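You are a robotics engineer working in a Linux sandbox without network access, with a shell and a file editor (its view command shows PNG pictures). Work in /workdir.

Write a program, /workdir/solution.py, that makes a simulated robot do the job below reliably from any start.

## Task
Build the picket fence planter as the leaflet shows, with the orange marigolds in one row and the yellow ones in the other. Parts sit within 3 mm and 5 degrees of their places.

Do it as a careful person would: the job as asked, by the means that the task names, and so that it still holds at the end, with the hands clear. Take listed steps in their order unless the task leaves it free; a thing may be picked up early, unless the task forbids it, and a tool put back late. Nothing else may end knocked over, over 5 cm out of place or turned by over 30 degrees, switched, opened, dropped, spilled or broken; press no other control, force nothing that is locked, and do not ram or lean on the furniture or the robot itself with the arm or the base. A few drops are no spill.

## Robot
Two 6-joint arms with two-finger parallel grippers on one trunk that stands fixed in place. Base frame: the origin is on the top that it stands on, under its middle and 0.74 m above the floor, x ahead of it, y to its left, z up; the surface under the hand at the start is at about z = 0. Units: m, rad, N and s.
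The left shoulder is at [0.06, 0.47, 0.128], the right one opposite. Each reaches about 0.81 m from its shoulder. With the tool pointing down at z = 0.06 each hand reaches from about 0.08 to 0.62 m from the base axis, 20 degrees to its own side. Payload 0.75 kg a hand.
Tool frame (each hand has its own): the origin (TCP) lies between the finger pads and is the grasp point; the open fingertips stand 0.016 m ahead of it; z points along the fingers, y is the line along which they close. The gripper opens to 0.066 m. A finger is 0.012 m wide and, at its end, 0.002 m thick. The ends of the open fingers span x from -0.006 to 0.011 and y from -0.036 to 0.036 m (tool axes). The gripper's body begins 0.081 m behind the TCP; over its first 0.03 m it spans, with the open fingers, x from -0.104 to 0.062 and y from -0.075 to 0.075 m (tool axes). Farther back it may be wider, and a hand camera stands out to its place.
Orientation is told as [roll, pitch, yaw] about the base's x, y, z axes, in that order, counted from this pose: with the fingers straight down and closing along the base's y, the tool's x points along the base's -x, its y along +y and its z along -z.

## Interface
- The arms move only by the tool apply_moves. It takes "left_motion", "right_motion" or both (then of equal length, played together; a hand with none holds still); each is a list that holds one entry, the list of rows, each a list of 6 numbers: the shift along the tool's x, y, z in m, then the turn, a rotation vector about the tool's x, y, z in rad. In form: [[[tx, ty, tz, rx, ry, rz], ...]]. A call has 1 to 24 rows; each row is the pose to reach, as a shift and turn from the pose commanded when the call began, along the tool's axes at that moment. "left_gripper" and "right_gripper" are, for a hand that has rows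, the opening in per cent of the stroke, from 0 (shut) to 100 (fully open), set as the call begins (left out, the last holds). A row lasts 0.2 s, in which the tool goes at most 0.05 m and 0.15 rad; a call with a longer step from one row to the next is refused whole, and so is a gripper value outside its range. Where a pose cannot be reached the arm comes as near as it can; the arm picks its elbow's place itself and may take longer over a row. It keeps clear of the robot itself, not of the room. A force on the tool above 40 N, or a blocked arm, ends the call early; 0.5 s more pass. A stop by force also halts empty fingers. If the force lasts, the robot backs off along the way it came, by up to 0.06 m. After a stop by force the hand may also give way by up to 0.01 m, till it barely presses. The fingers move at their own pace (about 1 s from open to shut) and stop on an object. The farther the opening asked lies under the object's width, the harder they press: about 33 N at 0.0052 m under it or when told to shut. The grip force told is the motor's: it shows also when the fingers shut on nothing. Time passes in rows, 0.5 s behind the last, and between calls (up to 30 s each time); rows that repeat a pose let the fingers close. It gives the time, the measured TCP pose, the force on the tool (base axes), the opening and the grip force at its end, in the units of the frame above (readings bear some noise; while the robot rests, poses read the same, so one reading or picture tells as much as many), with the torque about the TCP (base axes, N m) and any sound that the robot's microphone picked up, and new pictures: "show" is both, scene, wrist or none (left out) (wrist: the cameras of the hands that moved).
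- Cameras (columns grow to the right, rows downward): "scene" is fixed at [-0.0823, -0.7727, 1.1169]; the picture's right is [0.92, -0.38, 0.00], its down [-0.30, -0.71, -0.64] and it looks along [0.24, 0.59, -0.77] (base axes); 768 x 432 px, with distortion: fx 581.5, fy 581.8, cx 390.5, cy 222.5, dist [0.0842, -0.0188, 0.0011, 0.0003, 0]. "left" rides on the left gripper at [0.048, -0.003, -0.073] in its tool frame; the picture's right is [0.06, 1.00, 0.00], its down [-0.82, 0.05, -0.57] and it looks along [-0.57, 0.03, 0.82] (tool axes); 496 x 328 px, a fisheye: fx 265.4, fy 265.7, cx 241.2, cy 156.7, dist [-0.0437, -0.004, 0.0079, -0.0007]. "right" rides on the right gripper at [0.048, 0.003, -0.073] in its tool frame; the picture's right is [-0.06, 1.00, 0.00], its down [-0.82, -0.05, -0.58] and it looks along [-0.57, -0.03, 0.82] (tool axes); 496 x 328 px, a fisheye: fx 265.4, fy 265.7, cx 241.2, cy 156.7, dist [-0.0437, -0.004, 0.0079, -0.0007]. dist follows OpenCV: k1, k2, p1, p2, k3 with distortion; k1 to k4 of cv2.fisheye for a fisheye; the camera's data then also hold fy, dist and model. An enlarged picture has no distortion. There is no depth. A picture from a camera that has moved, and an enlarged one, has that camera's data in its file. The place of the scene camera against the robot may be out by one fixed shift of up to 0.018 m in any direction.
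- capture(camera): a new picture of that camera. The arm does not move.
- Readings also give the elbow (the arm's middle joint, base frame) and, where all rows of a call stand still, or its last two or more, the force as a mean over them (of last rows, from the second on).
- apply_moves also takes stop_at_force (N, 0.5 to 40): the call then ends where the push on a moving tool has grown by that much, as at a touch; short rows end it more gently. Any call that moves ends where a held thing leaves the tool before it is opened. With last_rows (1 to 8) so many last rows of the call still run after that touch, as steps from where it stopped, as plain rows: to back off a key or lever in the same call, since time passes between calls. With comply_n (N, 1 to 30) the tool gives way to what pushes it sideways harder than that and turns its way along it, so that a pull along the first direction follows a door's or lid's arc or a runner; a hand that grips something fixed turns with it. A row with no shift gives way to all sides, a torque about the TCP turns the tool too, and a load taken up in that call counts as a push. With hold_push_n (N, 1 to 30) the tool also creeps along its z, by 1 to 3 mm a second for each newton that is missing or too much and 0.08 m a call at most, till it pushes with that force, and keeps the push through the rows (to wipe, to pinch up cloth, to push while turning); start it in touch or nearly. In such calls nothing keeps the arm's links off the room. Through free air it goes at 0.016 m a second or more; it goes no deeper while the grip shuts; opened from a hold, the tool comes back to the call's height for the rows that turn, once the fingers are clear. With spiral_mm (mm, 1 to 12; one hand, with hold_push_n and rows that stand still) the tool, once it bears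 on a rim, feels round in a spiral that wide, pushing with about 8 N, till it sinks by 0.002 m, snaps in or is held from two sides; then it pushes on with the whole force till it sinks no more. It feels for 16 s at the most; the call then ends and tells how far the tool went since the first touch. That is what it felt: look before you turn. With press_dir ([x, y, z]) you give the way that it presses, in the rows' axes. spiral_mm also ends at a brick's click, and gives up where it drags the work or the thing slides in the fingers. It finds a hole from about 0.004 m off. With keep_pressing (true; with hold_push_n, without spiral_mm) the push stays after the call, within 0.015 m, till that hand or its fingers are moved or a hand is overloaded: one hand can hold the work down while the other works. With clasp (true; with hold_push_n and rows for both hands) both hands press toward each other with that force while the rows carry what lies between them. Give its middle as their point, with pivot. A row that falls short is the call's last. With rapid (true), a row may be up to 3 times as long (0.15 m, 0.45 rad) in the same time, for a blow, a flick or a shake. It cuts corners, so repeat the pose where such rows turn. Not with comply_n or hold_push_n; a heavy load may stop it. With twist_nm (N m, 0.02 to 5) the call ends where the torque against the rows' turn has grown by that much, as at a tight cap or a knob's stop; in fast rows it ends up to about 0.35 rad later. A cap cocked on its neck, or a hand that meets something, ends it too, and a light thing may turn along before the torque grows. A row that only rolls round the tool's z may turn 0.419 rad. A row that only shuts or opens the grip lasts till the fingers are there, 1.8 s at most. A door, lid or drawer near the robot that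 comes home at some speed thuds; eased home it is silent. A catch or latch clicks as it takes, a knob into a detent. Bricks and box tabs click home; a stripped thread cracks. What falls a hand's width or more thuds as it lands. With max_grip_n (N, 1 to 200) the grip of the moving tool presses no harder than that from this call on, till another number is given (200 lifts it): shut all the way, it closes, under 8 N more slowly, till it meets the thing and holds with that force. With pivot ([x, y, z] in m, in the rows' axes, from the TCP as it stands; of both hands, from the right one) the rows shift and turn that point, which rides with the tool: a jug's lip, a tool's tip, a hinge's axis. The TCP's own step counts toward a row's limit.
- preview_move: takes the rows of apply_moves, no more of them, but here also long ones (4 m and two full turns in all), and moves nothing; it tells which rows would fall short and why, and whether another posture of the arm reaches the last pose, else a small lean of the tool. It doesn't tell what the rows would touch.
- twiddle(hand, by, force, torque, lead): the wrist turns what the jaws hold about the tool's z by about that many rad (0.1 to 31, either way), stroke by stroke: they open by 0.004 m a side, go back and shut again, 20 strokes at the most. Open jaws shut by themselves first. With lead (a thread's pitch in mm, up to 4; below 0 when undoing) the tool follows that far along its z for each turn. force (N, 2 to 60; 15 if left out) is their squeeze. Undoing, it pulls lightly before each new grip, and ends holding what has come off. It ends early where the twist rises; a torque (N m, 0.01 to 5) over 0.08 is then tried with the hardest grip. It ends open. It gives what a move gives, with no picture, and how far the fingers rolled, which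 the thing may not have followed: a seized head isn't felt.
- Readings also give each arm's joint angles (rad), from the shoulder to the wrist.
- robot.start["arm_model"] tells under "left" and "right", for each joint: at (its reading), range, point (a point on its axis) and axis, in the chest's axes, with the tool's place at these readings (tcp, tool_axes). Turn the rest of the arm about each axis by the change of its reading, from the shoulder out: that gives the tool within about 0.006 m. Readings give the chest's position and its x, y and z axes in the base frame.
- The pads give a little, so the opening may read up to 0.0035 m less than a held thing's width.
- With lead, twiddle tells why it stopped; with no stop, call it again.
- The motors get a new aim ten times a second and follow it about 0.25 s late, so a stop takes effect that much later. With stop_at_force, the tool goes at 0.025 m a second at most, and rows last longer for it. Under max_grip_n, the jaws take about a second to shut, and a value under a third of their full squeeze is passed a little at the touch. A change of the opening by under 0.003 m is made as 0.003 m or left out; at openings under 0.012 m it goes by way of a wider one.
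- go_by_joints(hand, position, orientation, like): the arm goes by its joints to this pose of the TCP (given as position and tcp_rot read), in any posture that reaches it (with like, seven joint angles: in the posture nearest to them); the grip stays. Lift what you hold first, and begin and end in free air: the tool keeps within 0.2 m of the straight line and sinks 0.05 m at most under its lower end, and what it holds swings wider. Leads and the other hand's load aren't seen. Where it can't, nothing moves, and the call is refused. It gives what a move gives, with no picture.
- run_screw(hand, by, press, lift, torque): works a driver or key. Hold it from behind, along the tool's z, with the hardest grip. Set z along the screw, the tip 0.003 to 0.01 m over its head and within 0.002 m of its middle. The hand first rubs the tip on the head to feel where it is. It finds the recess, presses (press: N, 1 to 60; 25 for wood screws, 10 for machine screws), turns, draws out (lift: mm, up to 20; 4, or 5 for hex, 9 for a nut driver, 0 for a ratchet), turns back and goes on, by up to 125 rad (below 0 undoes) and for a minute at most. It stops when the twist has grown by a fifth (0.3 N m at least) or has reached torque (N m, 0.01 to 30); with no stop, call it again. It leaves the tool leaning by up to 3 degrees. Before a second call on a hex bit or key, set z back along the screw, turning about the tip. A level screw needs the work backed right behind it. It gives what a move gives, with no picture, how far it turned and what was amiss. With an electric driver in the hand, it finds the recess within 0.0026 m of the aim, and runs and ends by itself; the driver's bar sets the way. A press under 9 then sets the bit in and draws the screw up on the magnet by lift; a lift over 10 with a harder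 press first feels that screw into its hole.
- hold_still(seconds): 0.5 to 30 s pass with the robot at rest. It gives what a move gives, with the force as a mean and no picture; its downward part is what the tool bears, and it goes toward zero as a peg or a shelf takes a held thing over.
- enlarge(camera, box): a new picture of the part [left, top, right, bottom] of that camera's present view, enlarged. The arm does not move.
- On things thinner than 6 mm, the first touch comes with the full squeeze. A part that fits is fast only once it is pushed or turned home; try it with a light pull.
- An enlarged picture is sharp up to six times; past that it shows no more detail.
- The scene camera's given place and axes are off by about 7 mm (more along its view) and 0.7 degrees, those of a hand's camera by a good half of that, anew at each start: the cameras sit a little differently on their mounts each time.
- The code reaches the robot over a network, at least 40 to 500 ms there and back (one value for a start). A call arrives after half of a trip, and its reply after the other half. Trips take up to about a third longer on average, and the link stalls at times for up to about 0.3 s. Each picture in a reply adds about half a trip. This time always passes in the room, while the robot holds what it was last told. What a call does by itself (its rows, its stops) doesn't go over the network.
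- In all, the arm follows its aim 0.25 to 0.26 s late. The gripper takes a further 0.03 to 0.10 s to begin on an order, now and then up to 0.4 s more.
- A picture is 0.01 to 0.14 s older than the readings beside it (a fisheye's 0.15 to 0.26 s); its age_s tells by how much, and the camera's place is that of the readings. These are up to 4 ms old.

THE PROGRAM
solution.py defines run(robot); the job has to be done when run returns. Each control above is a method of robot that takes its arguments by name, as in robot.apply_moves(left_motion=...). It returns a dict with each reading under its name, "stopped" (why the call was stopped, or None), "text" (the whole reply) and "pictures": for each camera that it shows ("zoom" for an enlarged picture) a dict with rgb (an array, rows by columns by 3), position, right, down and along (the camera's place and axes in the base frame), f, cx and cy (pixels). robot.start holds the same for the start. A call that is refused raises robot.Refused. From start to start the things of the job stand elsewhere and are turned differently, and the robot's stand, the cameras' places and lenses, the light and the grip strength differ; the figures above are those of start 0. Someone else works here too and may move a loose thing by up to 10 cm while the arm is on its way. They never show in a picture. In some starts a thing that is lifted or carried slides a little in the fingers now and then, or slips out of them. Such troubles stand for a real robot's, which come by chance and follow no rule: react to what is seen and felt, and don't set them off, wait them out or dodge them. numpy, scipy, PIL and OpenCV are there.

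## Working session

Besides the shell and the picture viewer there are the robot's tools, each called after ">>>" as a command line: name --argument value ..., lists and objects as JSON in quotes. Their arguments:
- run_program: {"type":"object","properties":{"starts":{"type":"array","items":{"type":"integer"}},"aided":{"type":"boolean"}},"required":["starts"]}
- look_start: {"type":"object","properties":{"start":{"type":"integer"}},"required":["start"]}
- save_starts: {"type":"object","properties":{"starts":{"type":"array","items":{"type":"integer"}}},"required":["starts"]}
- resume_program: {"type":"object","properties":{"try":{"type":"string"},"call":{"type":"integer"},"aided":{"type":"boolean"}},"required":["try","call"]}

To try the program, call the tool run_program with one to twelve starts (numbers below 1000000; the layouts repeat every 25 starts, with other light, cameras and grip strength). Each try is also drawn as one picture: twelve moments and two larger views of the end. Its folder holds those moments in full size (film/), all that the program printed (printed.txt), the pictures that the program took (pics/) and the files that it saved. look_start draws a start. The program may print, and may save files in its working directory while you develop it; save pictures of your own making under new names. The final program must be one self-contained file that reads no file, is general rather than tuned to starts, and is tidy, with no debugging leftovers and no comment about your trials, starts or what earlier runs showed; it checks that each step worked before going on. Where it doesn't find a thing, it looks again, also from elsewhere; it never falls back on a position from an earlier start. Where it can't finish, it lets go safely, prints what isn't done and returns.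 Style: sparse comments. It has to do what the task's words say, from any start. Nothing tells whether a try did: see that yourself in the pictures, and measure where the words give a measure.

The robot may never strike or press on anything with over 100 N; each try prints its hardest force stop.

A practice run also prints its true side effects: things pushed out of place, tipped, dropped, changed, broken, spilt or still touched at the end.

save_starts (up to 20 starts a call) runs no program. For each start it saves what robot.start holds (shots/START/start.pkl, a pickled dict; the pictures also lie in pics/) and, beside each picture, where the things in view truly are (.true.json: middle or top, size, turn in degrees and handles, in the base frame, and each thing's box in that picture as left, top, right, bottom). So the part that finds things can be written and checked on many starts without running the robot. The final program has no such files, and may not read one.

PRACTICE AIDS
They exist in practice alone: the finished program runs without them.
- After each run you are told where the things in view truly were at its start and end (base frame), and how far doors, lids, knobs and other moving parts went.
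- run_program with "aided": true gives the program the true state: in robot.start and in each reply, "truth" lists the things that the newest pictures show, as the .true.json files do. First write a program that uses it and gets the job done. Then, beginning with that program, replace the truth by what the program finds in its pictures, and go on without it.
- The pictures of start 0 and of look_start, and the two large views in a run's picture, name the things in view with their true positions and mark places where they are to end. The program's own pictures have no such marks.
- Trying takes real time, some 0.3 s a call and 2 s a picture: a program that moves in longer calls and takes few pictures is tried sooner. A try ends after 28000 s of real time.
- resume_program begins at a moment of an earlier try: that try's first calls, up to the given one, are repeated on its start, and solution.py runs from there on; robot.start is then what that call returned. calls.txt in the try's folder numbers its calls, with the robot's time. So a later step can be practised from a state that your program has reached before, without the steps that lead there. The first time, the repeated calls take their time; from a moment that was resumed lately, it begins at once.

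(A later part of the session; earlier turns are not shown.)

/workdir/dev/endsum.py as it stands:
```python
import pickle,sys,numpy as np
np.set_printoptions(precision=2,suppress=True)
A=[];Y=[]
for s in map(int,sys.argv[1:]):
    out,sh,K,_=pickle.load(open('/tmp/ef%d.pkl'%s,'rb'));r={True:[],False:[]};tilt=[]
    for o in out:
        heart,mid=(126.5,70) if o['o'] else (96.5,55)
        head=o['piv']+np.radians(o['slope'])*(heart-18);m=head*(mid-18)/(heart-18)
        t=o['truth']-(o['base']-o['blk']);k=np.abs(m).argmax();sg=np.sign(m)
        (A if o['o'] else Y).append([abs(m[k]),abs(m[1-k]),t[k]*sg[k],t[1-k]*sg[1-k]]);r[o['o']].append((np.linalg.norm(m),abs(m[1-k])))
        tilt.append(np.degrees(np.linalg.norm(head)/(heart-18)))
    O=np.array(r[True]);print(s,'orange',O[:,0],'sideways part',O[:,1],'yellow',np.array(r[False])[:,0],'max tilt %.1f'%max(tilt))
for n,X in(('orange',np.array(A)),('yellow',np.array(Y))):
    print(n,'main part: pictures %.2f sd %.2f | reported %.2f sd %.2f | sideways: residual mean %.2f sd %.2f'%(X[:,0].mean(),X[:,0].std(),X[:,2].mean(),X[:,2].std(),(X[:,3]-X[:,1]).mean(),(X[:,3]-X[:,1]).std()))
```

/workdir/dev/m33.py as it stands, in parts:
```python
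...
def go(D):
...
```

>>> run_program --starts '[178,179,180,181,182,183,184,185,186,187,188,189]'

```text
start 178: the program ran to its end; ended at 1479 s after 916 calls; force stops 0; side effects: none; picture: runs/042_start178/film.png
truly, at the start (base frame, m): planter base middle [0.4, -0.05, 0.035], turned -90.0 degrees; stem block middle [0.293, -0.055, 0.018], turned -83.0 degrees; long fence panel middle [0.283, 0.291, 0.043], turned -105.0 degrees; long fence panel middle [0.337, 0.277, 0.043], turned -105.0 degrees; short fence panel middle [0.347, -0.367, 0.043], turned -89.0 degrees; short fence panel middle [0.403, -0.366, 0.043], turned -89.0 degrees; plastic marigold middle [0.19, -0.085, 0.012], turned -53.0 degrees; plastic marigold middle [0.6, 0.204, 0.011], turned -45.0 degrees; plastic marigold middle [0.476, -0.101, 0.018], turned 86.0 degrees; plastic marigold middle [0.237, -0.327, 0.011], turned 170.0 degrees; plastic marigold middle [0.459, -0.345, 0.02], turned 113.0 degrees; plastic marigold middle [0.408, -0.108, 0.023], turned -175.0 degrees; flower stand middle [0.371, -0.2, 0.02], turned -5.0 degrees; flower stand middle [0.345, 0.115, 0.02], turned 0.0 degrees; short panel holder middle [0.375, -0.367, 0.01], turned -89.0 degrees; long panel holder middle [0.31, 0.284, 0.01], turned -105.0 degrees
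truly, at the end (base frame, m): planter base middle [0.401, -0.049, 0.035], turned -90.0 degrees; stem block middle [0.401, -0.049, 0.03], turned 89.0 degrees; long fence panel middle [0.359, -0.049, 0.047], turned 90.0 degrees; long fence panel middle [0.443, -0.05, 0.047], turned -90.0 degrees; short fence panel middle [0.401, 0.039, 0.047], turned 180.0 degrees; short fence panel middle [0.401, -0.137, 0.047], turned 180.0 degrees; plastic marigold middle [0.386, 0.016, 0.067], turned 75.0 degrees; plastic marigold middle [0.418, -0.114, 0.082], turned 53.0 degrees; plastic marigold middle [0.386, -0.037, 0.067], turned 25.0 degrees; plastic marigold middle [0.419, -0.064, 0.082], turned 86.0 degrees; plastic marigold middle [0.382, -0.086, 0.067], turned 91.0 degrees; plastic marigold middle [0.42, -0.009, 0.082], turned -16.0 degrees; short panel holder middle [0.379, -0.367, 0.01], turned -89.0 degrees; long panel holder middle [0.312, 0.284, 0.01], turned -105.0 degrees; flower stand middle [0.371, -0.2, 0.02], turned -5.0 degrees; flower stand middle [0.345, 0.115, 0.02], turned 0.0 degrees

start 179: the program ran to its end; ended at 1299 s after 822 calls; force stops 0; side effects: none; picture: runs/042_start179/film.png
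truly, at the start (base frame, m): planter base middle [0.388, -0.158, 0.035], turned -86.0 degrees; stem block middle [0.239, -0.129, 0.018], turned -107.0 degrees; long fence panel middle [0.336, 0.177, 0.043], turned -126.0 degrees; long fence panel middle [0.381, 0.144, 0.043], turned -126.0 degrees; short fence panel middle [0.456, -0.432, 0.043], turned -79.0 degrees; short fence panel middle [0.511, -0.42, 0.043], turned -79.0 degrees; plastic marigold middle [0.493, 0.048, 0.011], turned 119.0 degrees; plastic marigold middle [0.528, -0.227, 0.011], turned 21.0 degrees; plastic marigold middle [0.548, -0.103, 0.012], turned -163.0 degrees; plastic marigold middle [0.092, -0.221, 0.011], turned -12.0 degrees; plastic marigold middle [0.509, -0.326, 0.011], turned -129.0 degrees; plastic marigold middle [0.241, -0.5, 0.01], turned 69.0 degrees; flower stand middle [0.345, 0.015, 0.02], turned 0.0 degrees; short panel holder middle [0.484, -0.426, 0.01], turned -79.0 degrees; flower stand middle [0.345, -0.315, 0.02], turned 0.0 degrees; long panel holder middle [0.359, 0.161, 0.01], turned -126.0 degrees
truly, at the end (base frame, m): planter base middle [0.391, -0.158, 0.035], turned -86.0 degrees; stem block middle [0.391, -0.158, 0.03], turned 95.0 degrees; long fence panel middle [0.35, -0.161, 0.047], turned -86.0 degrees; long fence panel middle [0.433, -0.154, 0.047], turned -86.0 degrees; short fence panel middle [0.385, -0.071, 0.047], turned 4.0 degrees; short fence panel middle [0.398, -0.244, 0.047], turned 4.0 degrees; plastic marigold middle [0.367, -0.099, 0.067], turned 95.0 degrees; plastic marigold middle [0.406, -0.117, 0.082], turned 94.0 degrees; plastic marigold middle [0.371, -0.149, 0.067], turned 132.0 degrees; plastic marigold middle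 [0.407, -0.17, 0.082], turned 53.0 degrees; plastic marigold middle [0.379, -0.195, 0.067], turned 98.0 degrees; plastic marigold middle [0.413, -0.217, 0.082], turned 61.0 degrees; flower stand middle [0.345, -0.315, 0.02], turned 0.0 degrees; short panel holder middle [0.483, -0.426, 0.01], turned -79.0 degrees; long panel holder middle [0.359, 0.16, 0.01], turned -126.0 degrees

start 180: the program ran to its end; ended at 1496 s after 921 calls; force stops 0; side effects: none; picture: runs/042_start180/film.png
truly, at the start (base frame, m): planter base middle [0.298, -0.054, 0.035], turned -77.0 degrees; stem block middle [0.141, -0.028, 0.018], turned -71.0 degrees; long fence panel middle [0.272, 0.26, 0.043], turned -90.0 degrees; long fence panel middle [0.328, 0.26, 0.043], turned -90.0 degrees; short fence panel middle [0.268, -0.367, 0.043], turned -88.0 degrees; short fence panel middle [0.324, -0.365, 0.043], turned -88.0 degrees; plastic marigold middle [0.205, 0.188, 0.011], turned 152.0 degrees; plastic marigold middle [0.391, 0.169, 0.011], turned 146.0 degrees; plastic marigold middle [0.126, 0.213, 0.011], turned 105.0 degrees; plastic marigold middle [0.449, -0.123, 0.011], turned 6.0 degrees; plastic marigold middle [0.337, -0.451, 0.011], turned 39.0 degrees; plastic marigold middle [0.062, -0.229, 0.01], turned -12.0 degrees; flower stand middle [0.245, 0.115, 0.02], turned 0.0 degrees; long panel holder middle [0.3, 0.26, 0.01], turned -90.0 degrees; flower stand middle [0.245, -0.215, 0.02], turned 0.0 degrees; leaflet middle [0.594, 0.037, 0.133], turned -90.0 degrees
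truly, at the end (base frame, m): planter base middle [0.299, -0.055, 0.035], turned -77.0 degrees; stem block middle [0.3, -0.056, 0.03], turned 103.0 degrees; long fence panel middle [0.341, -0.046, 0.047], turned 103.0 degrees; long fence panel middle [0.258, -0.065, 0.047], turned 103.0 degrees; short fence panel middle [0.319, -0.139, 0.047], turned -167.0 degrees; short fence panel middle [0.28, 0.03, 0.047], turned -167.0 degrees; plastic marigold middle [0.271, 0.0, 0.067], turned 46.0 degrees; plastic marigold middle [0.309, -0.018, 0.082], turned -29.0 degrees; plastic marigold middle [0.294, -0.097, 0.067], turned 102.0 degrees; plastic marigold middle [0.332, -0.11, 0.082], turned -180.0 degrees; plastic marigold middle [0.283, -0.049, 0.067], turned 98.0 degrees; plastic marigold middle [0.32, -0.061, 0.082], turned 103.0 degrees; short panel holder middle [0.296, -0.366, 0.01], turned -88.0 degrees; long panel holder middle [0.299, 0.26, 0.01], turned -90.0 degrees; flower stand middle [0.245, -0.215, 0.02], turned 0.0 degrees; stock carton middle [0.62, -0.57, 0.055], turned -93.0 degrees

start 181: the program ran to its end; ended at 1607 s after 910 calls; force stops 0; side effects: none; picture: runs/042_start181/film.png
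truly, at the start (base frame, m): planter base middle [0.438, -0.058, 0.035], turned 7.0 degrees; stem block middle [0.285, -0.036, 0.018], turned 88.0 degrees; long fence panel middle [0.418, 0.267, 0.043], turned -70.0 degrees; long fence panel middle [0.47, 0.286, 0.043], turned -70.0 degrees; short fence panel middle [0.369, -0.318, 0.043], turned -116.0 degrees; short fence panel middle [0.42, -0.342, 0.043], turned -116.0 degrees; plastic marigold middle [0.24, 0.223, 0.012], turned 141.0 degrees; plastic marigold middle [0.135, -0.021, 0.01], turned 16.0 degrees; plastic marigold middle [0.513, 0.061, 0.011], turned 175.0 degrees; plastic marigold middle [0.526, -0.173, 0.011], turned 7.0 degrees; plastic marigold middle [0.125, -0.222, 0.011], turned -129.0 degrees; plastic marigold middle [0.551, -0.332, 0.01], turned 102.0 degrees; flower stand middle [0.345, -0.215, 0.02], turned 0.0 degrees; flower stand middle [0.345, 0.115, 0.02], turned 0.0 degrees; long panel holder middle [0.444, 0.277, 0.01], turned -70.0 degrees; short panel holder middle [0.395, -0.33, 0.01], turned -116.0 degrees
truly, at the end (base frame, m): planter base middle [0.438, -0.058, 0.035], turned 7.0 degrees; stem block middle [0.439, -0.057, 0.03], turned 7.0 degrees; long fence panel middle [0.444, -0.099, 0.047], turned -173.0 degrees; long fence panel middle [0.433, -0.017, 0.047], turned 7.0 degrees; short fence panel middle [0.353, -0.068, 0.047], turned -83.0 degrees; short fence panel middle [0.525, -0.047, 0.047], turned -83.0 degrees; plastic marigold middle [0.498, -0.031, 0.067], turned 6.0 degrees; plastic marigold middle [0.476, -0.071, 0.082], turned -9.0 degrees; plastic marigold middle [0.399, -0.046, 0.067], turned 39.0 degrees; plastic marigold middle [0.382, -0.082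, 0.082], turned 97.0 degrees; plastic marigold middle [0.448, -0.037, 0.067], turned 83.0 degrees; plastic marigold middle [0.426, -0.075, 0.082], turned -172.0 degrees; short panel holder middle [0.396, -0.331, 0.01], turned -116.0 degrees; long panel holder middle [0.443, 0.277, 0.01], turned -70.0 degrees; flower stand middle [0.345, -0.215, 0.02], turned 0.0 degrees; flower stand middle [0.345, 0.115, 0.02], turned 0.0 degrees

start 182: the program ran to its end; ended at 1723 s after 885 calls; force stops 0; side effects: none; picture: runs/042_start182/film.png
truly, at the start (base frame, m): planter base middle [0.461, -0.051, 0.035], turned -122.0 degrees; stem block middle [0.296, -0.096, 0.018], turned -96.0 degrees; long fence panel middle [0.247, 0.281, 0.043], turned -123.0 degrees; long fence panel middle [0.294, 0.25, 0.043], turned -123.0 degrees; short fence panel middle [0.459, -0.357, 0.043], turned -84.0 degrees; short fence panel middle [0.515, -0.351, 0.043], turned -84.0 degrees; plastic marigold middle [0.17, -0.089, 0.012], turned 122.0 degrees; plastic marigold middle [0.287, 0.029, 0.01], turned -93.0 degrees; plastic marigold middle [0.215, 0.079, 0.011], turned -130.0 degrees; plastic marigold middle [0.52, -0.214, 0.01], turned -79.0 degrees; plastic marigold middle [0.178, -0.357, 0.011], turned 52.0 degrees; plastic marigold middle [0.116, -0.201, 0.011], turned 64.0 degrees; flower stand middle [0.307, 0.123, 0.02], turned -4.0 degrees; long panel holder middle [0.27, 0.265, 0.01], turned -123.0 degrees; flower stand middle [0.35, -0.22, 0.02], turned 3.0 degrees; leaflet middle [0.698, 0.059, 0.133], turned -89.0 degrees
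truly, at the end (base frame, m): planter base middle [0.463, -0.051, 0.035], turned -123.0 degrees; stem block middle [0.463, -0.051, 0.03], turned -122.0 degrees; long fence panel middle [0.428, -0.028, 0.047], turned 57.0 degrees; long fence panel middle [0.498, -0.073, 0.047], turned -123.0 degrees; short fence panel middle [0.51, 0.023, 0.047], turned 148.0 degrees; short fence panel middle [0.416, -0.124, 0.047], turned 147.0 degrees; plastic marigold middle [0.482, 0.009, 0.067], turned 7.0 degrees; plastic marigold middle [0.447, -0.115, 0.082], turned 39.0 degrees; plastic marigold middle [0.43, -0.074, 0.067], turned 167.0 degrees; plastic marigold middle [0.473, -0.068, 0.082], turned -122.0 degrees; plastic marigold middle [0.455, -0.028, 0.067], turned 72.0 degrees; plastic marigold middle [0.499, -0.025, 0.082], turned 71.0 degrees; short panel holder middle [0.49, -0.354, 0.01], turned -85.0 degrees; long panel holder middle [0.273, 0.264, 0.01], turned -123.0 degrees; flower stand middle [0.35, -0.22, 0.02], turned 3.0 degrees; flower stand middle [0.307, 0.123, 0.02], turned -4.0 degrees

start 183: the program ran to its end; ended at 1463 s after 891 calls; force stops 0; side effects: none; picture: runs/042_start183/film.png
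truly, at the start (base frame, m): planter base middle [0.426, -0.001, 0.035], turned 155.0 degrees; stem block middle [0.225, -0.012, 0.018], turned 133.0 degrees; long fence panel middle [0.301, 0.335, 0.043], turned -92.0 degrees; long fence panel middle [0.357, 0.332, 0.043], turned -92.0 degrees; short fence panel middle [0.356, -0.292, 0.043], turned -104.0 degrees; short fence panel middle [0.411, -0.306, 0.043], turned -104.0 degrees; plastic marigold middle [0.142, 0.21, 0.011], turned 122.0 degrees; plastic marigold middle [0.497, 0.385, 0.01], turned 21.0 degrees; plastic marigold middle [0.466, 0.161, 0.011], turned 103.0 degrees; plastic marigold middle [0.21, -0.356, 0.01], turned 13.0 degrees; plastic marigold middle [0.43, -0.152, 0.011], turned 12.0 degrees; plastic marigold middle [0.221, -0.223, 0.01], turned 70.0 degrees; flower stand middle [0.295, 0.165, 0.02], turned 0.0 degrees; flower stand middle [0.295, -0.165, 0.02], turned 0.0 degrees; long panel holder middle [0.329, 0.333, 0.01], turned -92.0 degrees; short panel holder middle [0.383, -0.299, 0.01], turned -104.0 degrees
truly, at the end (base frame, m): planter base middle [0.427, -0.001, 0.035], turned 155.0 degrees; stem block middle [0.426, -0.001, 0.03], turned 154.0 degrees; long fence panel middle [0.409, -0.04, 0.047], turned 155.0 degrees; long fence panel middle [0.445, 0.037, 0.047], turned -25.0 degrees; short fence panel middle [0.348, 0.036, 0.047], turned 65.0 degrees; short fence panel middle [0.505, -0.038, 0.047], turned -115.0 degrees; plastic marigold middle [0.41, -0.01, 0.067], turned 92.0 degrees; plastic marigold middle [0.402, 0.029, 0.082], turned -9.0 degrees; plastic marigold middle [0.361, 0.013, 0.067], turned 99.0 degrees; plastic marigold middle [0.493, -0.014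, 0.082], turned 136.0 degrees; plastic marigold middle [0.452, -0.03, 0.067], turned -176.0 degrees; plastic marigold middle [0.442, 0.01, 0.082], turned 154.0 degrees; long panel holder middle [0.328, 0.334, 0.01], turned -93.0 degrees; short panel holder middle [0.383, -0.299, 0.01], turned -105.0 degrees; flower stand middle [0.295, 0.165, 0.02], turned 0.0 degrees; flower stand middle [0.295, -0.165, 0.02], turned 0.0 degrees
Setback: the yellow marigold does not go in

start 184: the program ran to its end; ended at 261 s after 106 calls; force stops 0; side effects: none; picture: runs/042_start184/film.png
truly, at the start (base frame, m): planter base middle [0.347, 0.012, 0.035], turned -89.0 degrees; stem block middle [0.223, -0.004, 0.018], turned -71.0 degrees; long fence panel middle [0.411, 0.358, 0.043], turned -114.0 degrees; long fence panel middle [0.462, 0.334, 0.043], turned -114.0 degrees; short fence panel middle [0.444, -0.299, 0.043], turned -89.0 degrees; short fence panel middle [0.5, -0.297, 0.043], turned -89.0 degrees; plastic marigold middle [0.269, 0.169, 0.091], turned 44.0 degrees; plastic marigold middle [0.472, -0.018, 0.011], turned -152.0 degrees; plastic marigold middle [0.225, 0.302, 0.011], turned 80.0 degrees; plastic marigold middle [0.287, -0.364, 0.011], turned 127.0 degrees; plastic marigold middle [0.305, -0.259, 0.011], turned -104.0 degrees; plastic marigold middle [0.476, -0.136, 0.011], turned -165.0 degrees; flower stand middle [0.295, -0.165, 0.02], turned 0.0 degrees; flower stand middle [0.285, 0.171, 0.02], turned 7.0 degrees; short panel holder middle [0.472, -0.298, 0.01], turned -89.0 degrees; leaflet middle [0.637, 0.029, 0.133], turned -87.0 degrees
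truly, at the end (base frame, m): planter base middle [0.347, 0.012, 0.035], turned -89.0 degrees; stem block middle [0.14, 0.006, 0.018], turned -71.0 degrees; long fence panel middle [0.411, 0.358, 0.043], turned -114.0 degrees; long fence panel middle [0.462, 0.334, 0.043], turned -114.0 degrees; short fence panel middle [0.444, -0.299, 0.043], turned -89.0 degrees; short fence panel middle [0.5, -0.297, 0.043], turned -89.0 degrees; plastic marigold middle [0.269, 0.169, 0.091], turned 44.0 degrees; plastic marigold middle [0.472, -0.018, 0.011], turned -152.0 degrees; plastic marigold middle [0.225, 0.302, 0.011], turned 80.0 degrees; plastic marigold middle [0.287, -0.364, 0.011], turned 127.0 degrees; plastic marigold middle [0.305, -0.259, 0.011], turned -104.0 degrees; plastic marigold middle [0.476, -0.136, 0.011], turned -165.0 degrees; short panel holder middle [0.472, -0.298, 0.01], turned -89.0 degrees; flower stand middle [0.295, -0.165, 0.02], turned 0.0 degrees; long panel holder middle [0.436, 0.346, 0.01], turned -114.0 degrees; leaflet middle [0.637, 0.029, 0.133], turned -87.0 degrees
Setback: the right arm finds no way
Setback: the right arm finds no way
Setback: the right arm finds no way
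Setback: the right arm finds no way
Setback: the right arm finds no way
Setback: the right arm finds no way
Setback: the right arm finds no way
Setback: the right arm finds no way
Setback: the right arm finds no way
Setback: the right arm finds no way
Setback: the right arm finds no way
Setback: the right arm finds no way
Setback: the right arm finds no way
Setback: the right arm finds no way
Setback: the right arm finds no way
Setback: the right arm finds no way
Setback: the right arm finds no way
Setback: the right arm finds no way
Setback: the right arm finds no way
Setback: the right arm finds no way
Setback: the right arm finds no way
Setback: the right arm finds no way
Setback: the right arm finds no way
Setback: the right arm finds no way
Not done: still to be put in: stem block, long panel, long panel, short panel, short panel, orange marigold, orange marigold, orange marigold, yellow marigold, yellow marigold, yellow marigold
Not done: the right arm finds no way

start 185: the program ran to its end; ended at 1546 s after 872 calls; force stops 0; side effects: none; picture: runs/042_start185/film.png
truly, at the start (base frame, m): planter base middle [0.435, -0.122, 0.035], turned 155.0 degrees; stem block middle [0.258, -0.097, 0.018], turned 81.0 degrees; long fence panel middle [0.322, 0.21, 0.043], turned -90.0 degrees; long fence panel middle [0.378, 0.21, 0.043], turned -90.0 degrees; short fence panel middle [0.3, -0.42, 0.043], turned -77.0 degrees; short fence panel middle [0.355, -0.407, 0.043], turned -77.0 degrees; plastic marigold middle [0.133, -0.222, 0.011], turned -79.0 degrees; plastic marigold middle [0.21, 0.214, 0.01], turned 179.0 degrees; plastic marigold middle [0.105, -0.124, 0.011], turned -114.0 degrees; plastic marigold middle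 [0.198, -0.353, 0.011], turned -97.0 degrees; plastic marigold middle [0.471, -0.332, 0.011], turned 178.0 degrees; flower stand middle [0.295, 0.065, 0.02], turned 0.0 degrees; flower stand middle [0.295, -0.265, 0.02], turned 0.0 degrees; long panel holder middle [0.35, 0.21, 0.01], turned -90.0 degrees; short panel holder middle [0.327, -0.414, 0.01], turned -77.0 degrees; leaflet middle [0.664, -0.096, 0.133], turned -90.0 degrees
truly, at the end (base frame, m): planter base middle [0.436, -0.122, 0.035], turned 155.0 degrees; stem block middle [0.436, -0.122, 0.03], turned -25.0 degrees; long fence panel middle [0.418, -0.16, 0.047], turned 155.0 degrees; long fence panel middle [0.454, -0.084, 0.047], turned -25.0 degrees; short fence panel middle [0.515, -0.158, 0.047], turned 65.0 degrees; short fence panel middle [0.356, -0.086, 0.047], turned 65.0 degrees; plastic marigold middle [0.416, -0.13, 0.067], turned 174.0 degrees; plastic marigold middle [0.457, -0.112, 0.082], turned -25.0 degrees; plastic marigold middle [0.374, -0.11, 0.067], turned 84.0 degrees; plastic marigold middle [0.502, -0.133, 0.082], turned -173.0 degrees; plastic marigold middle [0.464, -0.154, 0.067], turned 119.0 degrees; plastic marigold middle [0.412, -0.091, 0.082], turned 57.0 degrees; short panel holder middle [0.33, -0.413, 0.01], turned -78.0 degrees; flower stand middle [0.295, -0.265, 0.02], turned 0.0 degrees; long panel holder middle [0.348, 0.21, 0.01], turned -90.0 degrees

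start 186: the program ran to its end; ended at 1540 s after 879 calls; force stops 0; side effects: none; picture: runs/042_start186/film.png
truly, at the start (base frame, m): planter base middle [0.35, 0.0, 0.035], turned -90.0 degrees; stem block middle [0.199, -0.029, 0.018], turned -135.0 degrees; long fence panel middle [0.284, 0.293, 0.043], turned -74.0 degrees; long fence panel middle [0.338, 0.309, 0.043], turned -74.0 degrees; short fence panel middle [0.321, -0.327, 0.043], turned -78.0 degrees; short fence panel middle [0.376, -0.316, 0.043], turned -78.0 degrees; plastic marigold middle [0.14, 0.278, 0.011], turned -19.0 degrees; plastic marigold middle [0.208, 0.126, 0.01], turned 65.0 degrees; plastic marigold middle [0.474, 0.13, 0.011], turned -115.0 degrees; plastic marigold middle [0.237, -0.314, 0.01], turned -167.0 degrees; plastic marigold middle [0.114, -0.204, 0.011], turned 11.0 degrees; plastic marigold middle [0.482, -0.115, 0.011], turned -32.0 degrees; flower stand middle [0.295, 0.165, 0.02], turned 0.0 degrees; long panel holder middle [0.311, 0.301, 0.01], turned -74.0 degrees; flower stand middle [0.295, -0.165, 0.02], turned 0.0 degrees; short panel holder middle [0.348, -0.322, 0.01], turned -78.0 degrees
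truly, at the end (base frame, m): planter base middle [0.354, -0.013, 0.035], turned -90.0 degrees; stem block middle [0.354, -0.012, 0.03], turned 90.0 degrees; long fence panel middle [0.396, -0.012, 0.047], turned -90.0 degrees; long fence panel middle [0.312, -0.014, 0.047], turned -90.0 degrees; short fence panel middle [0.354, 0.074, 0.047], turned -180.0 degrees; short fence panel middle [0.354, -0.099, 0.047], turned 0.0 degrees; plastic marigold middle [0.338, 0.048, 0.067], turned -13.0 degrees; plastic marigold middle [0.373, 0.023, 0.082], turned 14.0 degrees; plastic marigold middle [0.339, -0.051, 0.067], turned 131.0 degrees; plastic marigold middle [0.373, -0.028, 0.082], turned 107.0 degrees; plastic marigold middle [0.339, 0.002, 0.067], turned 93.0 degrees; plastic marigold middle [0.371, -0.077, 0.082], turned 79.0 degrees; long panel holder middle [0.312, 0.301, 0.01], turned -74.0 degrees; short panel holder middle [0.353, -0.32, 0.01], turned -79.0 degrees; flower stand middle [0.295, 0.165, 0.02], turned 0.0 degrees; flower stand middle [0.295, -0.165, 0.02], turned 0.0 degrees

start 187: the program ran to its end; ended at 1529 s after 972 calls; force stops 0; side effects: none; picture: runs/042_start187/film.png
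truly, at the start (base frame, m): planter base middle [0.4, -0.15, 0.035], turned -90.0 degrees; stem block middle [0.28, -0.136, 0.018], turned -92.0 degrees; long fence panel middle [0.424, 0.2, 0.043], turned -85.0 degrees; long fence panel middle [0.48, 0.205, 0.043], turned -85.0 degrees; short fence panel middle [0.308, -0.468, 0.043], turned -96.0 degrees; short fence panel middle [0.364, -0.474, 0.043], turned -96.0 degrees; plastic marigold middle [0.227, 0.095, 0.012], turned 116.0 degrees; plastic marigold middle [0.498, -0.1, 0.016], turned 67.0 degrees; plastic marigold middle [0.514, 0.015, 0.011], turned 70.0 degrees; plastic marigold middle [0.147, -0.181, 0.011], turned -157.0 degrees; plastic marigold middle [0.533, -0.427, 0.011], turned 89.0 degrees; plastic marigold middle [0.372, -0.265, 0.01], turned 108.0 degrees; flower stand middle [0.345, 0.015, 0.02], turned 0.0 degrees; long panel holder middle [0.452, 0.203, 0.01], turned -85.0 degrees; flower stand middle [0.337, -0.318, 0.02], turned -1.0 degrees; short panel holder middle [0.336, -0.471, 0.01], turned -96.0 degrees
truly, at the end (base frame, m): planter base middle [0.405, -0.149, 0.035], turned -88.0 degrees; stem block middle [0.405, -0.148, 0.03], turned 92.0 degrees; long fence panel middle [0.447, -0.147, 0.047], turned -88.0 degrees; long fence panel middle [0.362, -0.15, 0.047], turned -89.0 degrees; short fence panel middle [0.407, -0.235, 0.047], turned -178.0 degrees; short fence panel middle [0.403, -0.061, 0.047], turned 2.0 degrees; plastic marigold middle [0.383, -0.088, 0.067], turned 2.0 degrees; plastic marigold middle [0.423, -0.163, 0.082], turned 74.0 degrees; plastic marigold middle [0.389, -0.136, 0.067], turned 55.0 degrees; plastic marigold middle [0.424, -0.213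, 0.082], turned 75.0 degrees; plastic marigold middle [0.39, -0.184, 0.067], turned 92.0 degrees; plastic marigold middle [0.421, -0.112, 0.082], turned 23.0 degrees; short panel holder middle [0.343, -0.472, 0.01], turned -95.0 degrees; flower stand middle [0.337, -0.318, 0.02], turned -1.0 degrees; long panel holder middle [0.45, 0.203, 0.01], turned -85.0 degrees
Setback: there is no way to take the orange marigold
Setback: there is no way to take the orange marigold
Setback: the fingers missed the orange marigold

start 188: the program ran to its end; ended at 1774 s after 1154 calls; force stops 0; side effects: none; picture: runs/042_start188/film.png
truly, at the start (base frame, m): planter base middle [0.313, -0.065, 0.035], turned -90.0 degrees; stem block middle [0.191, -0.032, 0.018], turned -101.0 degrees; long fence panel middle [0.28, 0.258, 0.043], turned -90.0 degrees; long fence panel middle [0.336, 0.259, 0.043], turned -90.0 degrees; short fence panel middle [0.212, -0.307, 0.043], turned -107.0 degrees; short fence panel middle [0.265, -0.323, 0.043], turned -107.0 degrees; plastic marigold middle [0.435, 0.152, 0.011], turned -140.0 degrees; plastic marigold middle [0.172, 0.326, 0.011], turned 7.0 degrees; plastic marigold middle [0.033, 0.11, 0.011], turned 83.0 degrees; plastic marigold middle [0.171, -0.159, 0.01], turned -51.0 degrees; plastic marigold middle [0.098, -0.092, 0.011], turned 172.0 degrees; plastic marigold middle [0.407, -0.087, 0.018], turned 109.0 degrees; long panel holder middle [0.308, 0.259, 0.01], turned -90.0 degrees; flower stand middle [0.245, 0.115, 0.02], turned 0.0 degrees; flower stand middle [0.245, -0.215, 0.02], turned 0.0 degrees; short panel holder middle [0.239, -0.315, 0.01], turned -107.0 degrees
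truly, at the end (base frame, m): planter base middle [0.314, -0.067, 0.035], turned -90.0 degrees; stem block middle [0.315, -0.066, 0.03], turned 90.0 degrees; long fence panel middle [0.356, -0.067, 0.047], turned 90.0 degrees; long fence panel middle [0.272, -0.067, 0.047], turned -90.0 degrees; short fence panel middle [0.314, -0.154, 0.047], turned -180.0 degrees; short fence panel middle [0.314, 0.02, 0.047], turned 0.0 degrees; plastic marigold middle [0.296, -0.006, 0.067], turned 16.0 degrees; plastic marigold middle [0.332, -0.082, 0.082], turned 72.0 degrees; plastic marigold middle [0.3, -0.106, 0.067], turned 73.0 degrees; plastic marigold middle [0.332, -0.026, 0.082], turned 106.0 degrees; plastic marigold middle [0.3, -0.052, 0.067], turned 92.0 degrees; plastic marigold middle [0.334, -0.127, 0.082], turned -73.0 degrees; short panel holder middle [0.238, -0.315, 0.01], turned -108.0 degrees; long panel holder middle [0.309, 0.259, 0.01], turned -89.0 degrees; flower stand middle [0.245, -0.215, 0.02], turned 0.0 degrees; stock carton middle [0.62, -0.57, 0.055], turned -93.0 degrees

start 189: the program ran to its end; ended at 2058 s after 1241 calls; force stops 0; side effects: none; picture: runs/042_start189/film.png
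truly, at the start (base frame, m): planter base middle [0.404, -0.039, 0.035], turned -153.0 degrees; stem block middle [0.203, -0.006, 0.018], turned -90.0 degrees; long fence panel middle [0.387, 0.292, 0.043], turned -103.0 degrees; long fence panel middle [0.442, 0.28, 0.043], turned -103.0 degrees; short fence panel middle [0.352, -0.304, 0.043], turned -85.0 degrees; short fence panel middle [0.407, -0.299, 0.043], turned -85.0 degrees; plastic marigold middle [0.097, -0.151, 0.011], turned -80.0 degrees; plastic marigold middle [0.27, 0.188, 0.01], turned 131.0 degrees; plastic marigold middle [0.408, 0.151, 0.011], turned 38.0 degrees; plastic marigold middle [0.221, -0.337, 0.01], turned -44.0 degrees; plastic marigold middle [0.128, -0.278, 0.012], turned -102.0 degrees; plastic marigold middle [0.376, -0.18, 0.011], turned -103.0 degrees; flower stand middle [0.311, 0.111, 0.02], turned 0.0 degrees; flower stand middle [0.295, -0.215, 0.02], turned 0.0 degrees; short panel holder middle [0.379, -0.301, 0.01], turned -85.0 degrees; leaflet middle [0.645, -0.04, 0.133], turned -90.0 degrees
truly, at the end (base frame, m): planter base middle [0.405, -0.039, 0.035], turned -154.0 degrees; stem block middle [0.405, -0.039, 0.03], turned 26.0 degrees; long fence panel middle [0.386, -0.001, 0.047], turned 26.0 degrees; long fence panel middle [0.423, -0.076, 0.047], turned -154.0 degrees; short fence panel middle [0.482, 0.0, 0.047], turned 117.0 degrees; short fence panel middle [0.327, -0.077, 0.047], turned 117.0 degrees; plastic marigold middle [0.456, 0.004, 0.067], turned 42.0 degrees; plastic marigold middle [0.355, -0.084, 0.082], turned 18.0 degrees; plastic marigold middle [0.362, -0.041, 0.067], turned 71.0 degrees; plastic marigold middle [0.444, -0.039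, 0.082], turned 174.0 degrees; plastic marigold middle [0.411, -0.018, 0.067], turned 114.0 degrees; plastic marigold middle [0.399, -0.061, 0.082], turned -46.0 degrees; short panel holder middle [0.381, -0.301, 0.01], turned -85.0 degrees; long panel holder middle [0.413, 0.286, 0.01], turned -103.0 degrees; flower stand middle [0.295, -0.215, 0.02], turned 0.0 degrees; stock carton middle [0.67, -0.57, 0.055], turned -93.0 degrees
Setback: there is no way to take the orange marigold
Setback: there is no way to take the orange marigold
```

View /workdir/runs/042_start184/film.png

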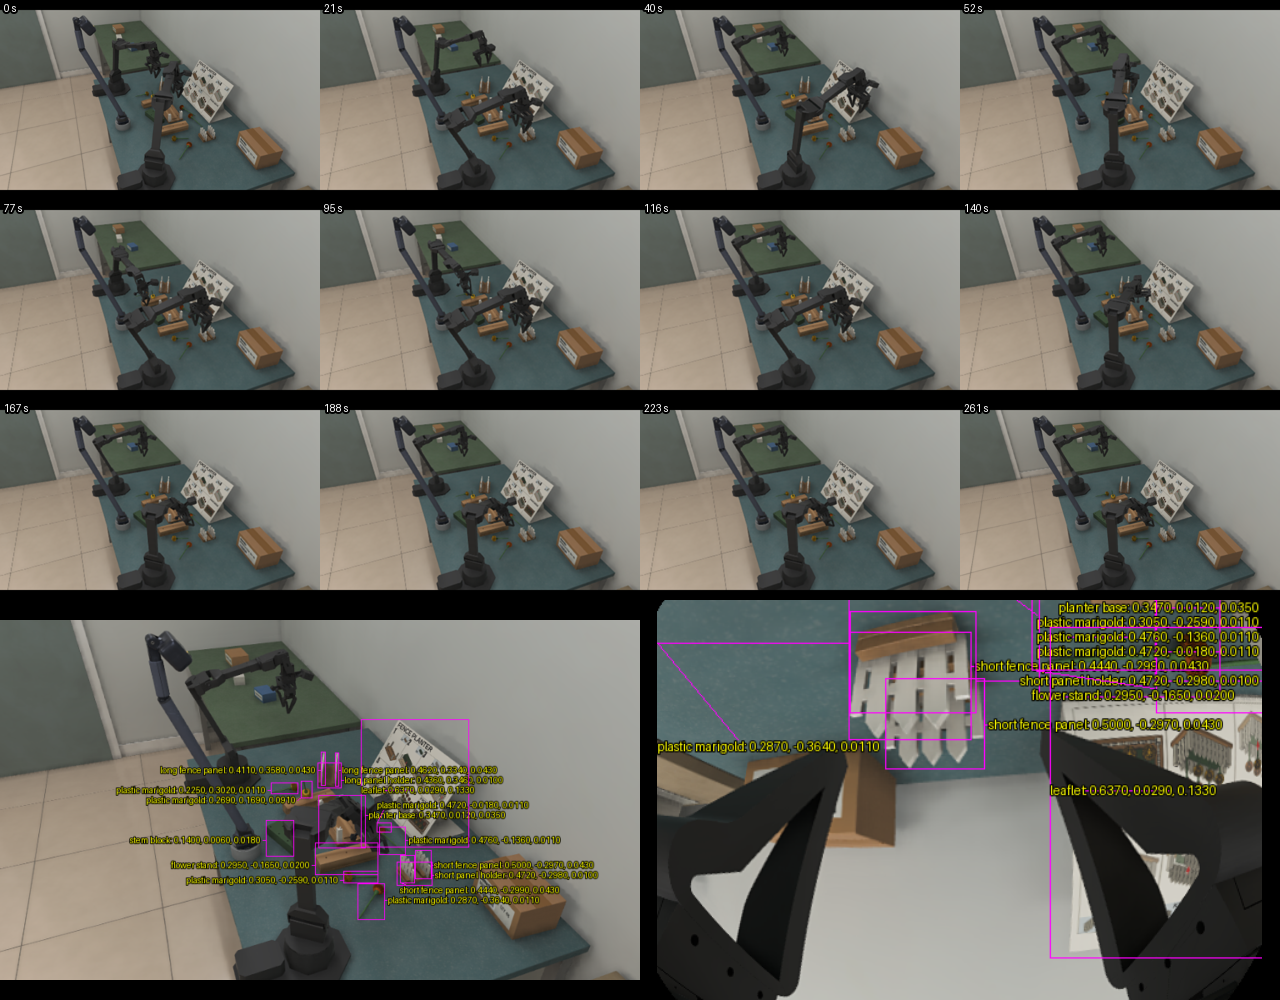

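```bash
cd /workdir; tail -n 50 runs/042_start184/calls.txt | tr '\n' ';'; echo; ls runs/042_start184/pics | grep png | tail -n 24 | tr '\n' ' '; echo; ls runs/042_start184/film; sed -n '/^class Room/,/^def gaze/p' solution.py; sed -n 682,699p solution.py; grep -n "^FAR" solution.py
```

```text
57 101.0 s apply_moves;58 101.2 s enlarge;59 106.8 s apply_moves;60 106.9 s enlarge;61 112.1 s apply_moves;62 112.2 s enlarge;63 115.6 s apply_moves;64 120.3 s apply_moves;65 120.5 s enlarge;66 125.1 s apply_moves;67 125.2 s enlarge;68 131.5 s apply_moves;69 132.9 s apply_moves;70 133.0 s enlarge;71 139.9 s apply_moves;72 143.3 s apply_moves;73 143.4 s enlarge;74 147.4 s apply_moves;75 147.5 s enlarge;76 151.9 s apply_moves;77 152.0 s enlarge;78 155.9 s apply_moves;79 156.0 s enlarge;80 160.5 s apply_moves;81 160.6 s enlarge;82 162.2 s apply_moves;83 166.8 s apply_moves;84 171.4 s apply_moves;85 175.8 s apply_moves;86 180.0 s apply_moves;87 184.0 s apply_moves;88 188.2 s apply_moves;89 192.0 s apply_moves;90 195.8 s apply_moves;91 199.7 s apply_moves;92 203.6 s apply_moves;93 207.6 s apply_moves;94 211.7 s apply_moves;95 215.4 s apply_moves;96 219.4 s apply_moves;97 223.3 s apply_moves;98 227.4 s apply_moves;99 231.6 s apply_moves;100 236.0 s apply_moves;101 239.9 s apply_moves;102 243.8 s apply_moves;103 248.3 s apply_moves;104 252.3 s apply_moves;105 256.5 s apply_moves;106 260.5 s apply_moves;
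037_right.png 040_right.png 042_right.png 045_right.png 047_right.png 049_right.png 052_right.png 054_right.png 059_zoom.png 062_zoom.png 064_zoom.png 067_zoom.png 070_zoom.png 073_zoom.png 076_zoom.png 078_zoom.png 082_zoom.png 085_zoom.png 089_zoom.png 093_zoom.png 096_zoom.png 098_zoom.png 101_zoom.png 103_zoom.png 
00_0s.png
01_21s.png
02_40s.png
03_52s.png
04_77s.png
05_95s.png
06_116s.png
07_140s.png
08_167s.png
09_188s.png
10_223s.png
11_261s.png
class Room:
    """The obstacles as one arm meets them."""

    def __init__(self, scene, arm, skip=(), alone=False, coming=()):
        self.arm = arm
        bodies = [(t.kind.hull, t.pose) for t in scene.things if t.known and t not in skip and t.parent is not arm]
        bodies += [*coming, (POLE, pose()), arm.bodies()[0]] + scene.other(arm).bodies()[:1 if alone else 4]
        if scene.leaflet.known:
            bodies.append((WALL, pose((scene.leaflet.pose[0, 3] + 0.11) * EX)))
        else:
            bodies.append((UNSEEN, pose()))
        self.bodies = [(shape, inv(T)) for shape, T in bodies]

    def around(self, points, berth=0.0, floor=0.0):
        """The distance from the points to the nearest obstacle, up to FAR."""
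        berth = np.broadcast_to(berth, len(points))
        room = min(FAR, (points[:, 2] - berth).min() - floor)
        middle = (points.min(axis=0) + points.max(axis=0)) / 2
        radius = norm(points - middle, axis=1).max() + berth.max()
        for shape, back in self.bodies:
            centre = place(back, middle)
            if room > 0 and norm(centre - np.clip(centre, shape.low, shape.high)) < radius + room:
                local = place(back, points)
                near = np.all(np.maximum(shape.low - local, local - shape.high) < (room + berth)[:, None], axis=1)
                if near.any():
                    room = min(room, (shape.distance(local[near]) - berth[near]).min())
        return room

    def hand(self, T, gap, floor=0.0):
        points, berth = hand_skin(round(gap / MM))
        return self.around(place(T, points), berth, floor)

    def forearm(self, q):
        _, _, forearm, tool = self.arm.limbs(q)
        own = FOREARM.distance(place(inv(forearm) @ tool, np.vstack([PALM[0], PALM[3]]) * MM)).min()
        return min(self.around(place(forearm, FOREARM.skin(30 * MM)), 5 * MM), 3 * own)

    def clearances(self, q):
        """The room around the hand, the forearm and the load."""
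        arm, T = self.arm, self.arm.tool(q)
        load = self.around(place(T @ arm.load.local, arm.load.kind.hull.skin(8 * MM))) if arm.load else FAR
        return vec(self.hand(T, arm.gap), self.forearm(q), load)

    def posture(self, q):
        return self.clearances(q).min()

    def route(self, goal, effort):
        """Corners of a free way through joint space, or None."""
        arm, start = self.arm, self.arm.q
        ends = [(q, self.clearances(q) - 2 * MM) for q in (start, goal)]
        least_ease = min(0, arm.ease(start) - 0.02)

        def length(a, b):
            return norm((b - a) * LEVERS)

        def roomy(q, berth):
            eased = np.minimum(*(room + 0.1 * length(q, end) for end, room in ends))
            return np.all(self.clearances(q) > np.minimum(berth, eased))

        def free(a, b, berth=22 * MM):
            line = rng.permutation(np.linspace(a, b, 2 + int(length(a, b) / (14 * MM)))[1:])
            return all(arm.ease(q) > least_ease for q in line) and all(roomy(q, berth) for q in line)

        for lift in np.outer((0, 0.15, 0.3, 0.5), np.eye(6)[1]):
            for vias in ([start - lift], [goal - lift], [start - lift, goal - lift]) if lift.any() else [[]]:
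                if all(free(a, b) for a, b in zip([start] + vias, vias + [goal])):
                    return vias + [goal]
        trees = [[[start]], [[goal]]]
        for attempt in range(effort):
            trees.reverse()
            tight = (vec(22, 15, 20) if attempt < 500 else vec(16, 12, 15)) * MM
            aim = rng.choice([start, goal, (start + goal) / 2]) + rng.normal(size=6) * 0.5 + vec(0, -0.4, 0.1, 0, 0, 0)
            path = min(trees[0], key=lambda p: length(p[-1], aim))
            path = path[:rng.integers(len(path)) + 1] if rng.random() < 0.3 else path
            q = path[-1] + (aim - path[-1]) * min(1, rng.uniform(0.02, 0.2) / length(path[-1], aim))
            if free(path[-1], q, tight):
                trees[0].append(path + [q])
                rest = min(trees[1], key=lambda p: length(p[-1], q))
                if free(q, rest[-1], tight):
                    corners = (path + [q] + rest[::-1])[::1 if path[0] is start else -1]
                    for k in range(len(corners) - 2, 0, -1):
                        if free(corners[k - 1], corners[k + 1]):
                            del corners[k]
                    return corners[1:]
        return None


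def gaze(arm, eye, target, radius, roll, aside):
    def limbs(self, q):
        """Poses of the foot, the upper arm, the forearm and the tool."""
        elbow, wrist, flange = self.chain.links(q + self.offsets)
        shoulder, across = self.chain.shoulder, heading(q[0] + PI / 2)
        limbs = [flat(*shoulder[:2], 0), pose(shoulder, frame(elbow - shoulder, across)),
                 pose(elbow, frame(wrist - elbow, across)), flange @ self.to_tool]
        return [self.stand @ limb for limb in limbs]

    def bodies(self):
        return list(zip((ARM_FOOT, UPPER_ARM, FOREARM, hand_shape(round(self.gap / MM))), self.limbs(self.q)))

    def ease(self, q):
        """How far a posture is from the joint limits and from the singular ones."""
        low, high = self.chain.limits.T
        return min((q - low).min(), (high - q).min(), q[2] - self.chain.crook - 0.3, q[4] - 0.22,
                   5 * (self.chain.overhang(q) - 0.08))

    def solve(self, T, ease=0.06):
1165:FAR = 30 * MM
```

```bash
cd /workdir/dev; cat > m42.py <<'E'
from m33 import go
D={
178:("401 -49 401 -49 359 -49 443 -50 401 39 401 -137",-90,89,"386 16 67 418 -114 82 386 -37 67 419 -64 82 382 -86 67 420 -9 82"),
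179:("391 -158 391 -158 350 -161 433 -154 385 -71 398 -244",-86,95,"367 -99 67 406 -117 82 371 -149 67 407 -170 82 379 -195 67 413 -217 82"),
180:("299 -55 300 -56 341 -46 258 -65 319 -139 280 30",-77,103,"271 0 67 309 -18 82 294 -97 67 332 -110 82 283 -49 67 320 -61 82"),
181:("438 -58 439 -57 444 -99 433 -17 353 -68 525 -47",7,7,"498 -31 67 476 -71 82 399 -46 67 382 -82 82 448 -37 67 426 -75 82"),
182:("463 -51 463 -51 428 -28 498 -73 510 23 416 -124",-123,-122,"482 9 67 447 -115 82 430 -74 67 473 -68 82 455 -28 67 499 -25 82"),
183:("427 -1 426 -1 409 -40 445 37 348 36 505 -38",155,154,"410 -10 67 402 29 82 361 13 67 493 -14 82 452 -30 67 442 10 82"),
185:("436 -122 436 -122 418 -160 454 -84 515 -158 356 -86",155,-25,"416 -130 67 457 -112 82 374 -110 67 502 -133 82 464 -154 67 412 -91 82"),
186:("354 -13 354 -12 396 -12 312 -14 354 74 354 -99",-90,90,"338 48 67 373 23 82 339 -51 67 373 -28 82 339 2 67 371 -77 82"),
187:("405 -149 405 -148 447 -147 362 -150 407 -235 403 -61",-88,92,"383 -88 67 423 -163 82 389 -136 67 424 -213 82 390 -184 67 421 -112 82"),
188:("314 -67 315 -66 356 -67 272 -67 314 -154 314 20",-90,90,"296 -6 67 332 -82 82 300 -106 67 332 -26 82 300 -52 67 334 -127 82"),
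189:("405 -39 405 -39 386 -1 423 -76 482 0 327 -77",-154,26,"456 4 67 355 -84 82 362 -41 67 444 -39 82 411 -18 67 399 -61 82"),
}
if __name__=="__main__": go(D)
E
python m42.py; sed -i "s/r=measure(d,D\[s\],show/r=measure(d,D[s],slice(-8,None),show/" endfit.py; (timeout 550 python endfit.py 042 178 179 180 181 182 183 > /tmp/a.txt 2>&1 &  timeout 550 python endfit.py 042 185 186 187 188 189 > /tmp/b.txt 2>&1; wait); grep -h shares /tmp/a.txt /tmp/b.txt; python endsum.py 178 179 180 181 182 183 185 186 187 188 189
```

```text
178 block/panels max 1.4 rows ok True orange [2.3 2.3 3. ] yellow [3.1 2.5 1.3] [[2.5, -1.9]]
179 block/panels max 0.6 rows ok True orange [2.1 2.9 1.8] yellow [2.8 2.9 2.8] []
180 block/panels max 1.2 rows ok True orange [2.8 2.9 3. ] yellow [2.7 3.  3.5] [[-2.2, -2.7], [2.8, -1.1]]
181 block/panels max 1.0 rows ok True orange [2.3 3.1 2.8] yellow [1.5 1.6 1.7] [[3.1, -0.2]]
182 block/panels max 0.5 rows ok True orange [3.5 3.4 3.7] yellow [2.3 2.1 2.9] [[0.2, 3.5], [-3.4, 0.2], [-3.6, -1.0]]
183 block/panels max 0.9 rows ok True orange [2.8 3.3 3.1] yellow [3.  3.3 3.1] [[2.5, -2.1], [-3.3, 0.4], [1.8, -2.5], [3.1, 0.7]]
185 block/panels max 0.9 rows ok True orange [2.5 2.1 2.9] yellow [2.9 2.8 1.4] []
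186 block/panels max 1.2 rows ok True orange [2.7 3.6 2.3] yellow [2.7 2.8 3.1] [[-3.2, -1.5], [1.7, -2.5]]
187 block/panels max 1.0 rows ok True orange [2.9 2.9 1.8] yellow [3.  2.  2.6] [[-1.7, 2.5]]
188 block/panels max 1.4 rows ok True orange [3.3 2.8 2.5] yellow [2.6 3.6 3.3] [[-3.2, 0.2], [-2.2, -2.8], [1.7, -2.8]]
189 block/panels max 0.8 rows ok True orange [2.4 2.4 2.5] yellow [2.8 2.  2.7] []
2.7459641110323125 0.47732591489037457
178 base shares [0.68 0.73 0.71 0.71 0.57 0.67 0.74 0.57] block [ 0.5 -0.6 -8.4] 0.68
179 base shares [0.69 0.53 0.71 0.68 0.56 0.7  0.75 0.59] block [-0.2  0.1  8.8] 0.67
180 base shares [0.64 0.66 0.68 0.68 0.56 0.78 0.78 0.54] block [-0.8 -0.7  1.2] 0.72
181 base shares [0.68 0.78 0.65 0.56 0.63 0.6  0.63 0.57] block [0.9 0.9 2.1] 0.60
182 base shares [0.6  0.7  0.62 0.6  0.55 0.6  0.68 0.66] block [-0.1  0.1 12.8] 0.73
183 base shares [0.82 0.71 0.71 0.76 0.57 0.72 0.6  0.7 ] block [ 0.5  0.3 -5.9] 0.69
185 base shares [0.76 0.73 0.64 0.72 0.62 0.78 0.72 0.72] block [-0.1  0.4 -9.6] 0.74
186 base shares [0.71 0.72 0.65 0.73 0.58 0.65 0.8  0.63] block [ 0.3 -0.4 -0. ] 0.65
187 base shares [0.73 0.8  0.74 0.74 0.62 0.76 0.66 0.66] block [ 0.8 -0.1  6.2] 0.76
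188 base shares [0.72 0.72 0.56 0.76 0.53 0.75 0.71 0.63] block [ 0.3 -0.9  2.5] 0.65
189 base shares [0.68 0.72 0.65 0.6  0.66 0.66 0.6  0.68] block [ 0.5 -0.7 -1.1] 0.66
178 orange [2.56 2.62 2.58] sideways part [0.17 0.51 0.49] yellow [2.1  2.35 2.09] max tilt 3.6
179 orange [2.6  2.45 2.61] sideways part [0.72 0.16 0.36] yellow [2.49 2.39 2.53] max tilt 3.9
180 orange [2.85 2.67 2.47] sideways part [0.4  0.83 0.47] yellow [2.74 2.73 2.67] max tilt 4.2
181 orange [2.98 2.89 2.66] sideways part [0.78 0.21 0.43] yellow [1.35 2.21 2.65] max tilt 4.1
182 orange [2.72 2.53 2.65] sideways part [0.5  0.23 0.3 ] yellow [2.75 2.14 2.38] max tilt 4.3
183 orange [2.86 2.62 2.63] sideways part [0.43 0.01 0.34] yellow [2.51 2.72 2.82] max tilt 4.4
185 orange [2.74 2.62 2.81] sideways part [0.69 0.04 0.08] yellow [2.17 2.71 1.86] max tilt 4.2
186 orange [2.73 2.91 2.64] sideways part [0.88 0.55 0.31] yellow [2.82 2.23 2.96] max tilt 4.6
187 orange [2.96 2.95 2.52] sideways part [0.08 0.05 0.11] yellow [2.28 1.93 2.68] max tilt 4.2
188 orange [2.97 2.9  2.15] sideways part [0.37 0.51 0.73] yellow [2.67 2.63 2.64] max tilt 4.1
189 orange [2.66 2.7  2.68] sideways part [0.31 0.5  0.19] yellow [2.53 1.86 2.52] max tilt 3.9
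orange main part: pictures 2.65 sd 0.19 | reported 2.63 sd 0.50 | sideways: residual mean 0.04 sd 0.63
yellow main part: pictures 1.92 sd 0.21 | reported 1.75 sd 0.58 | sideways: residual mean 0.02 sd 0.46
```

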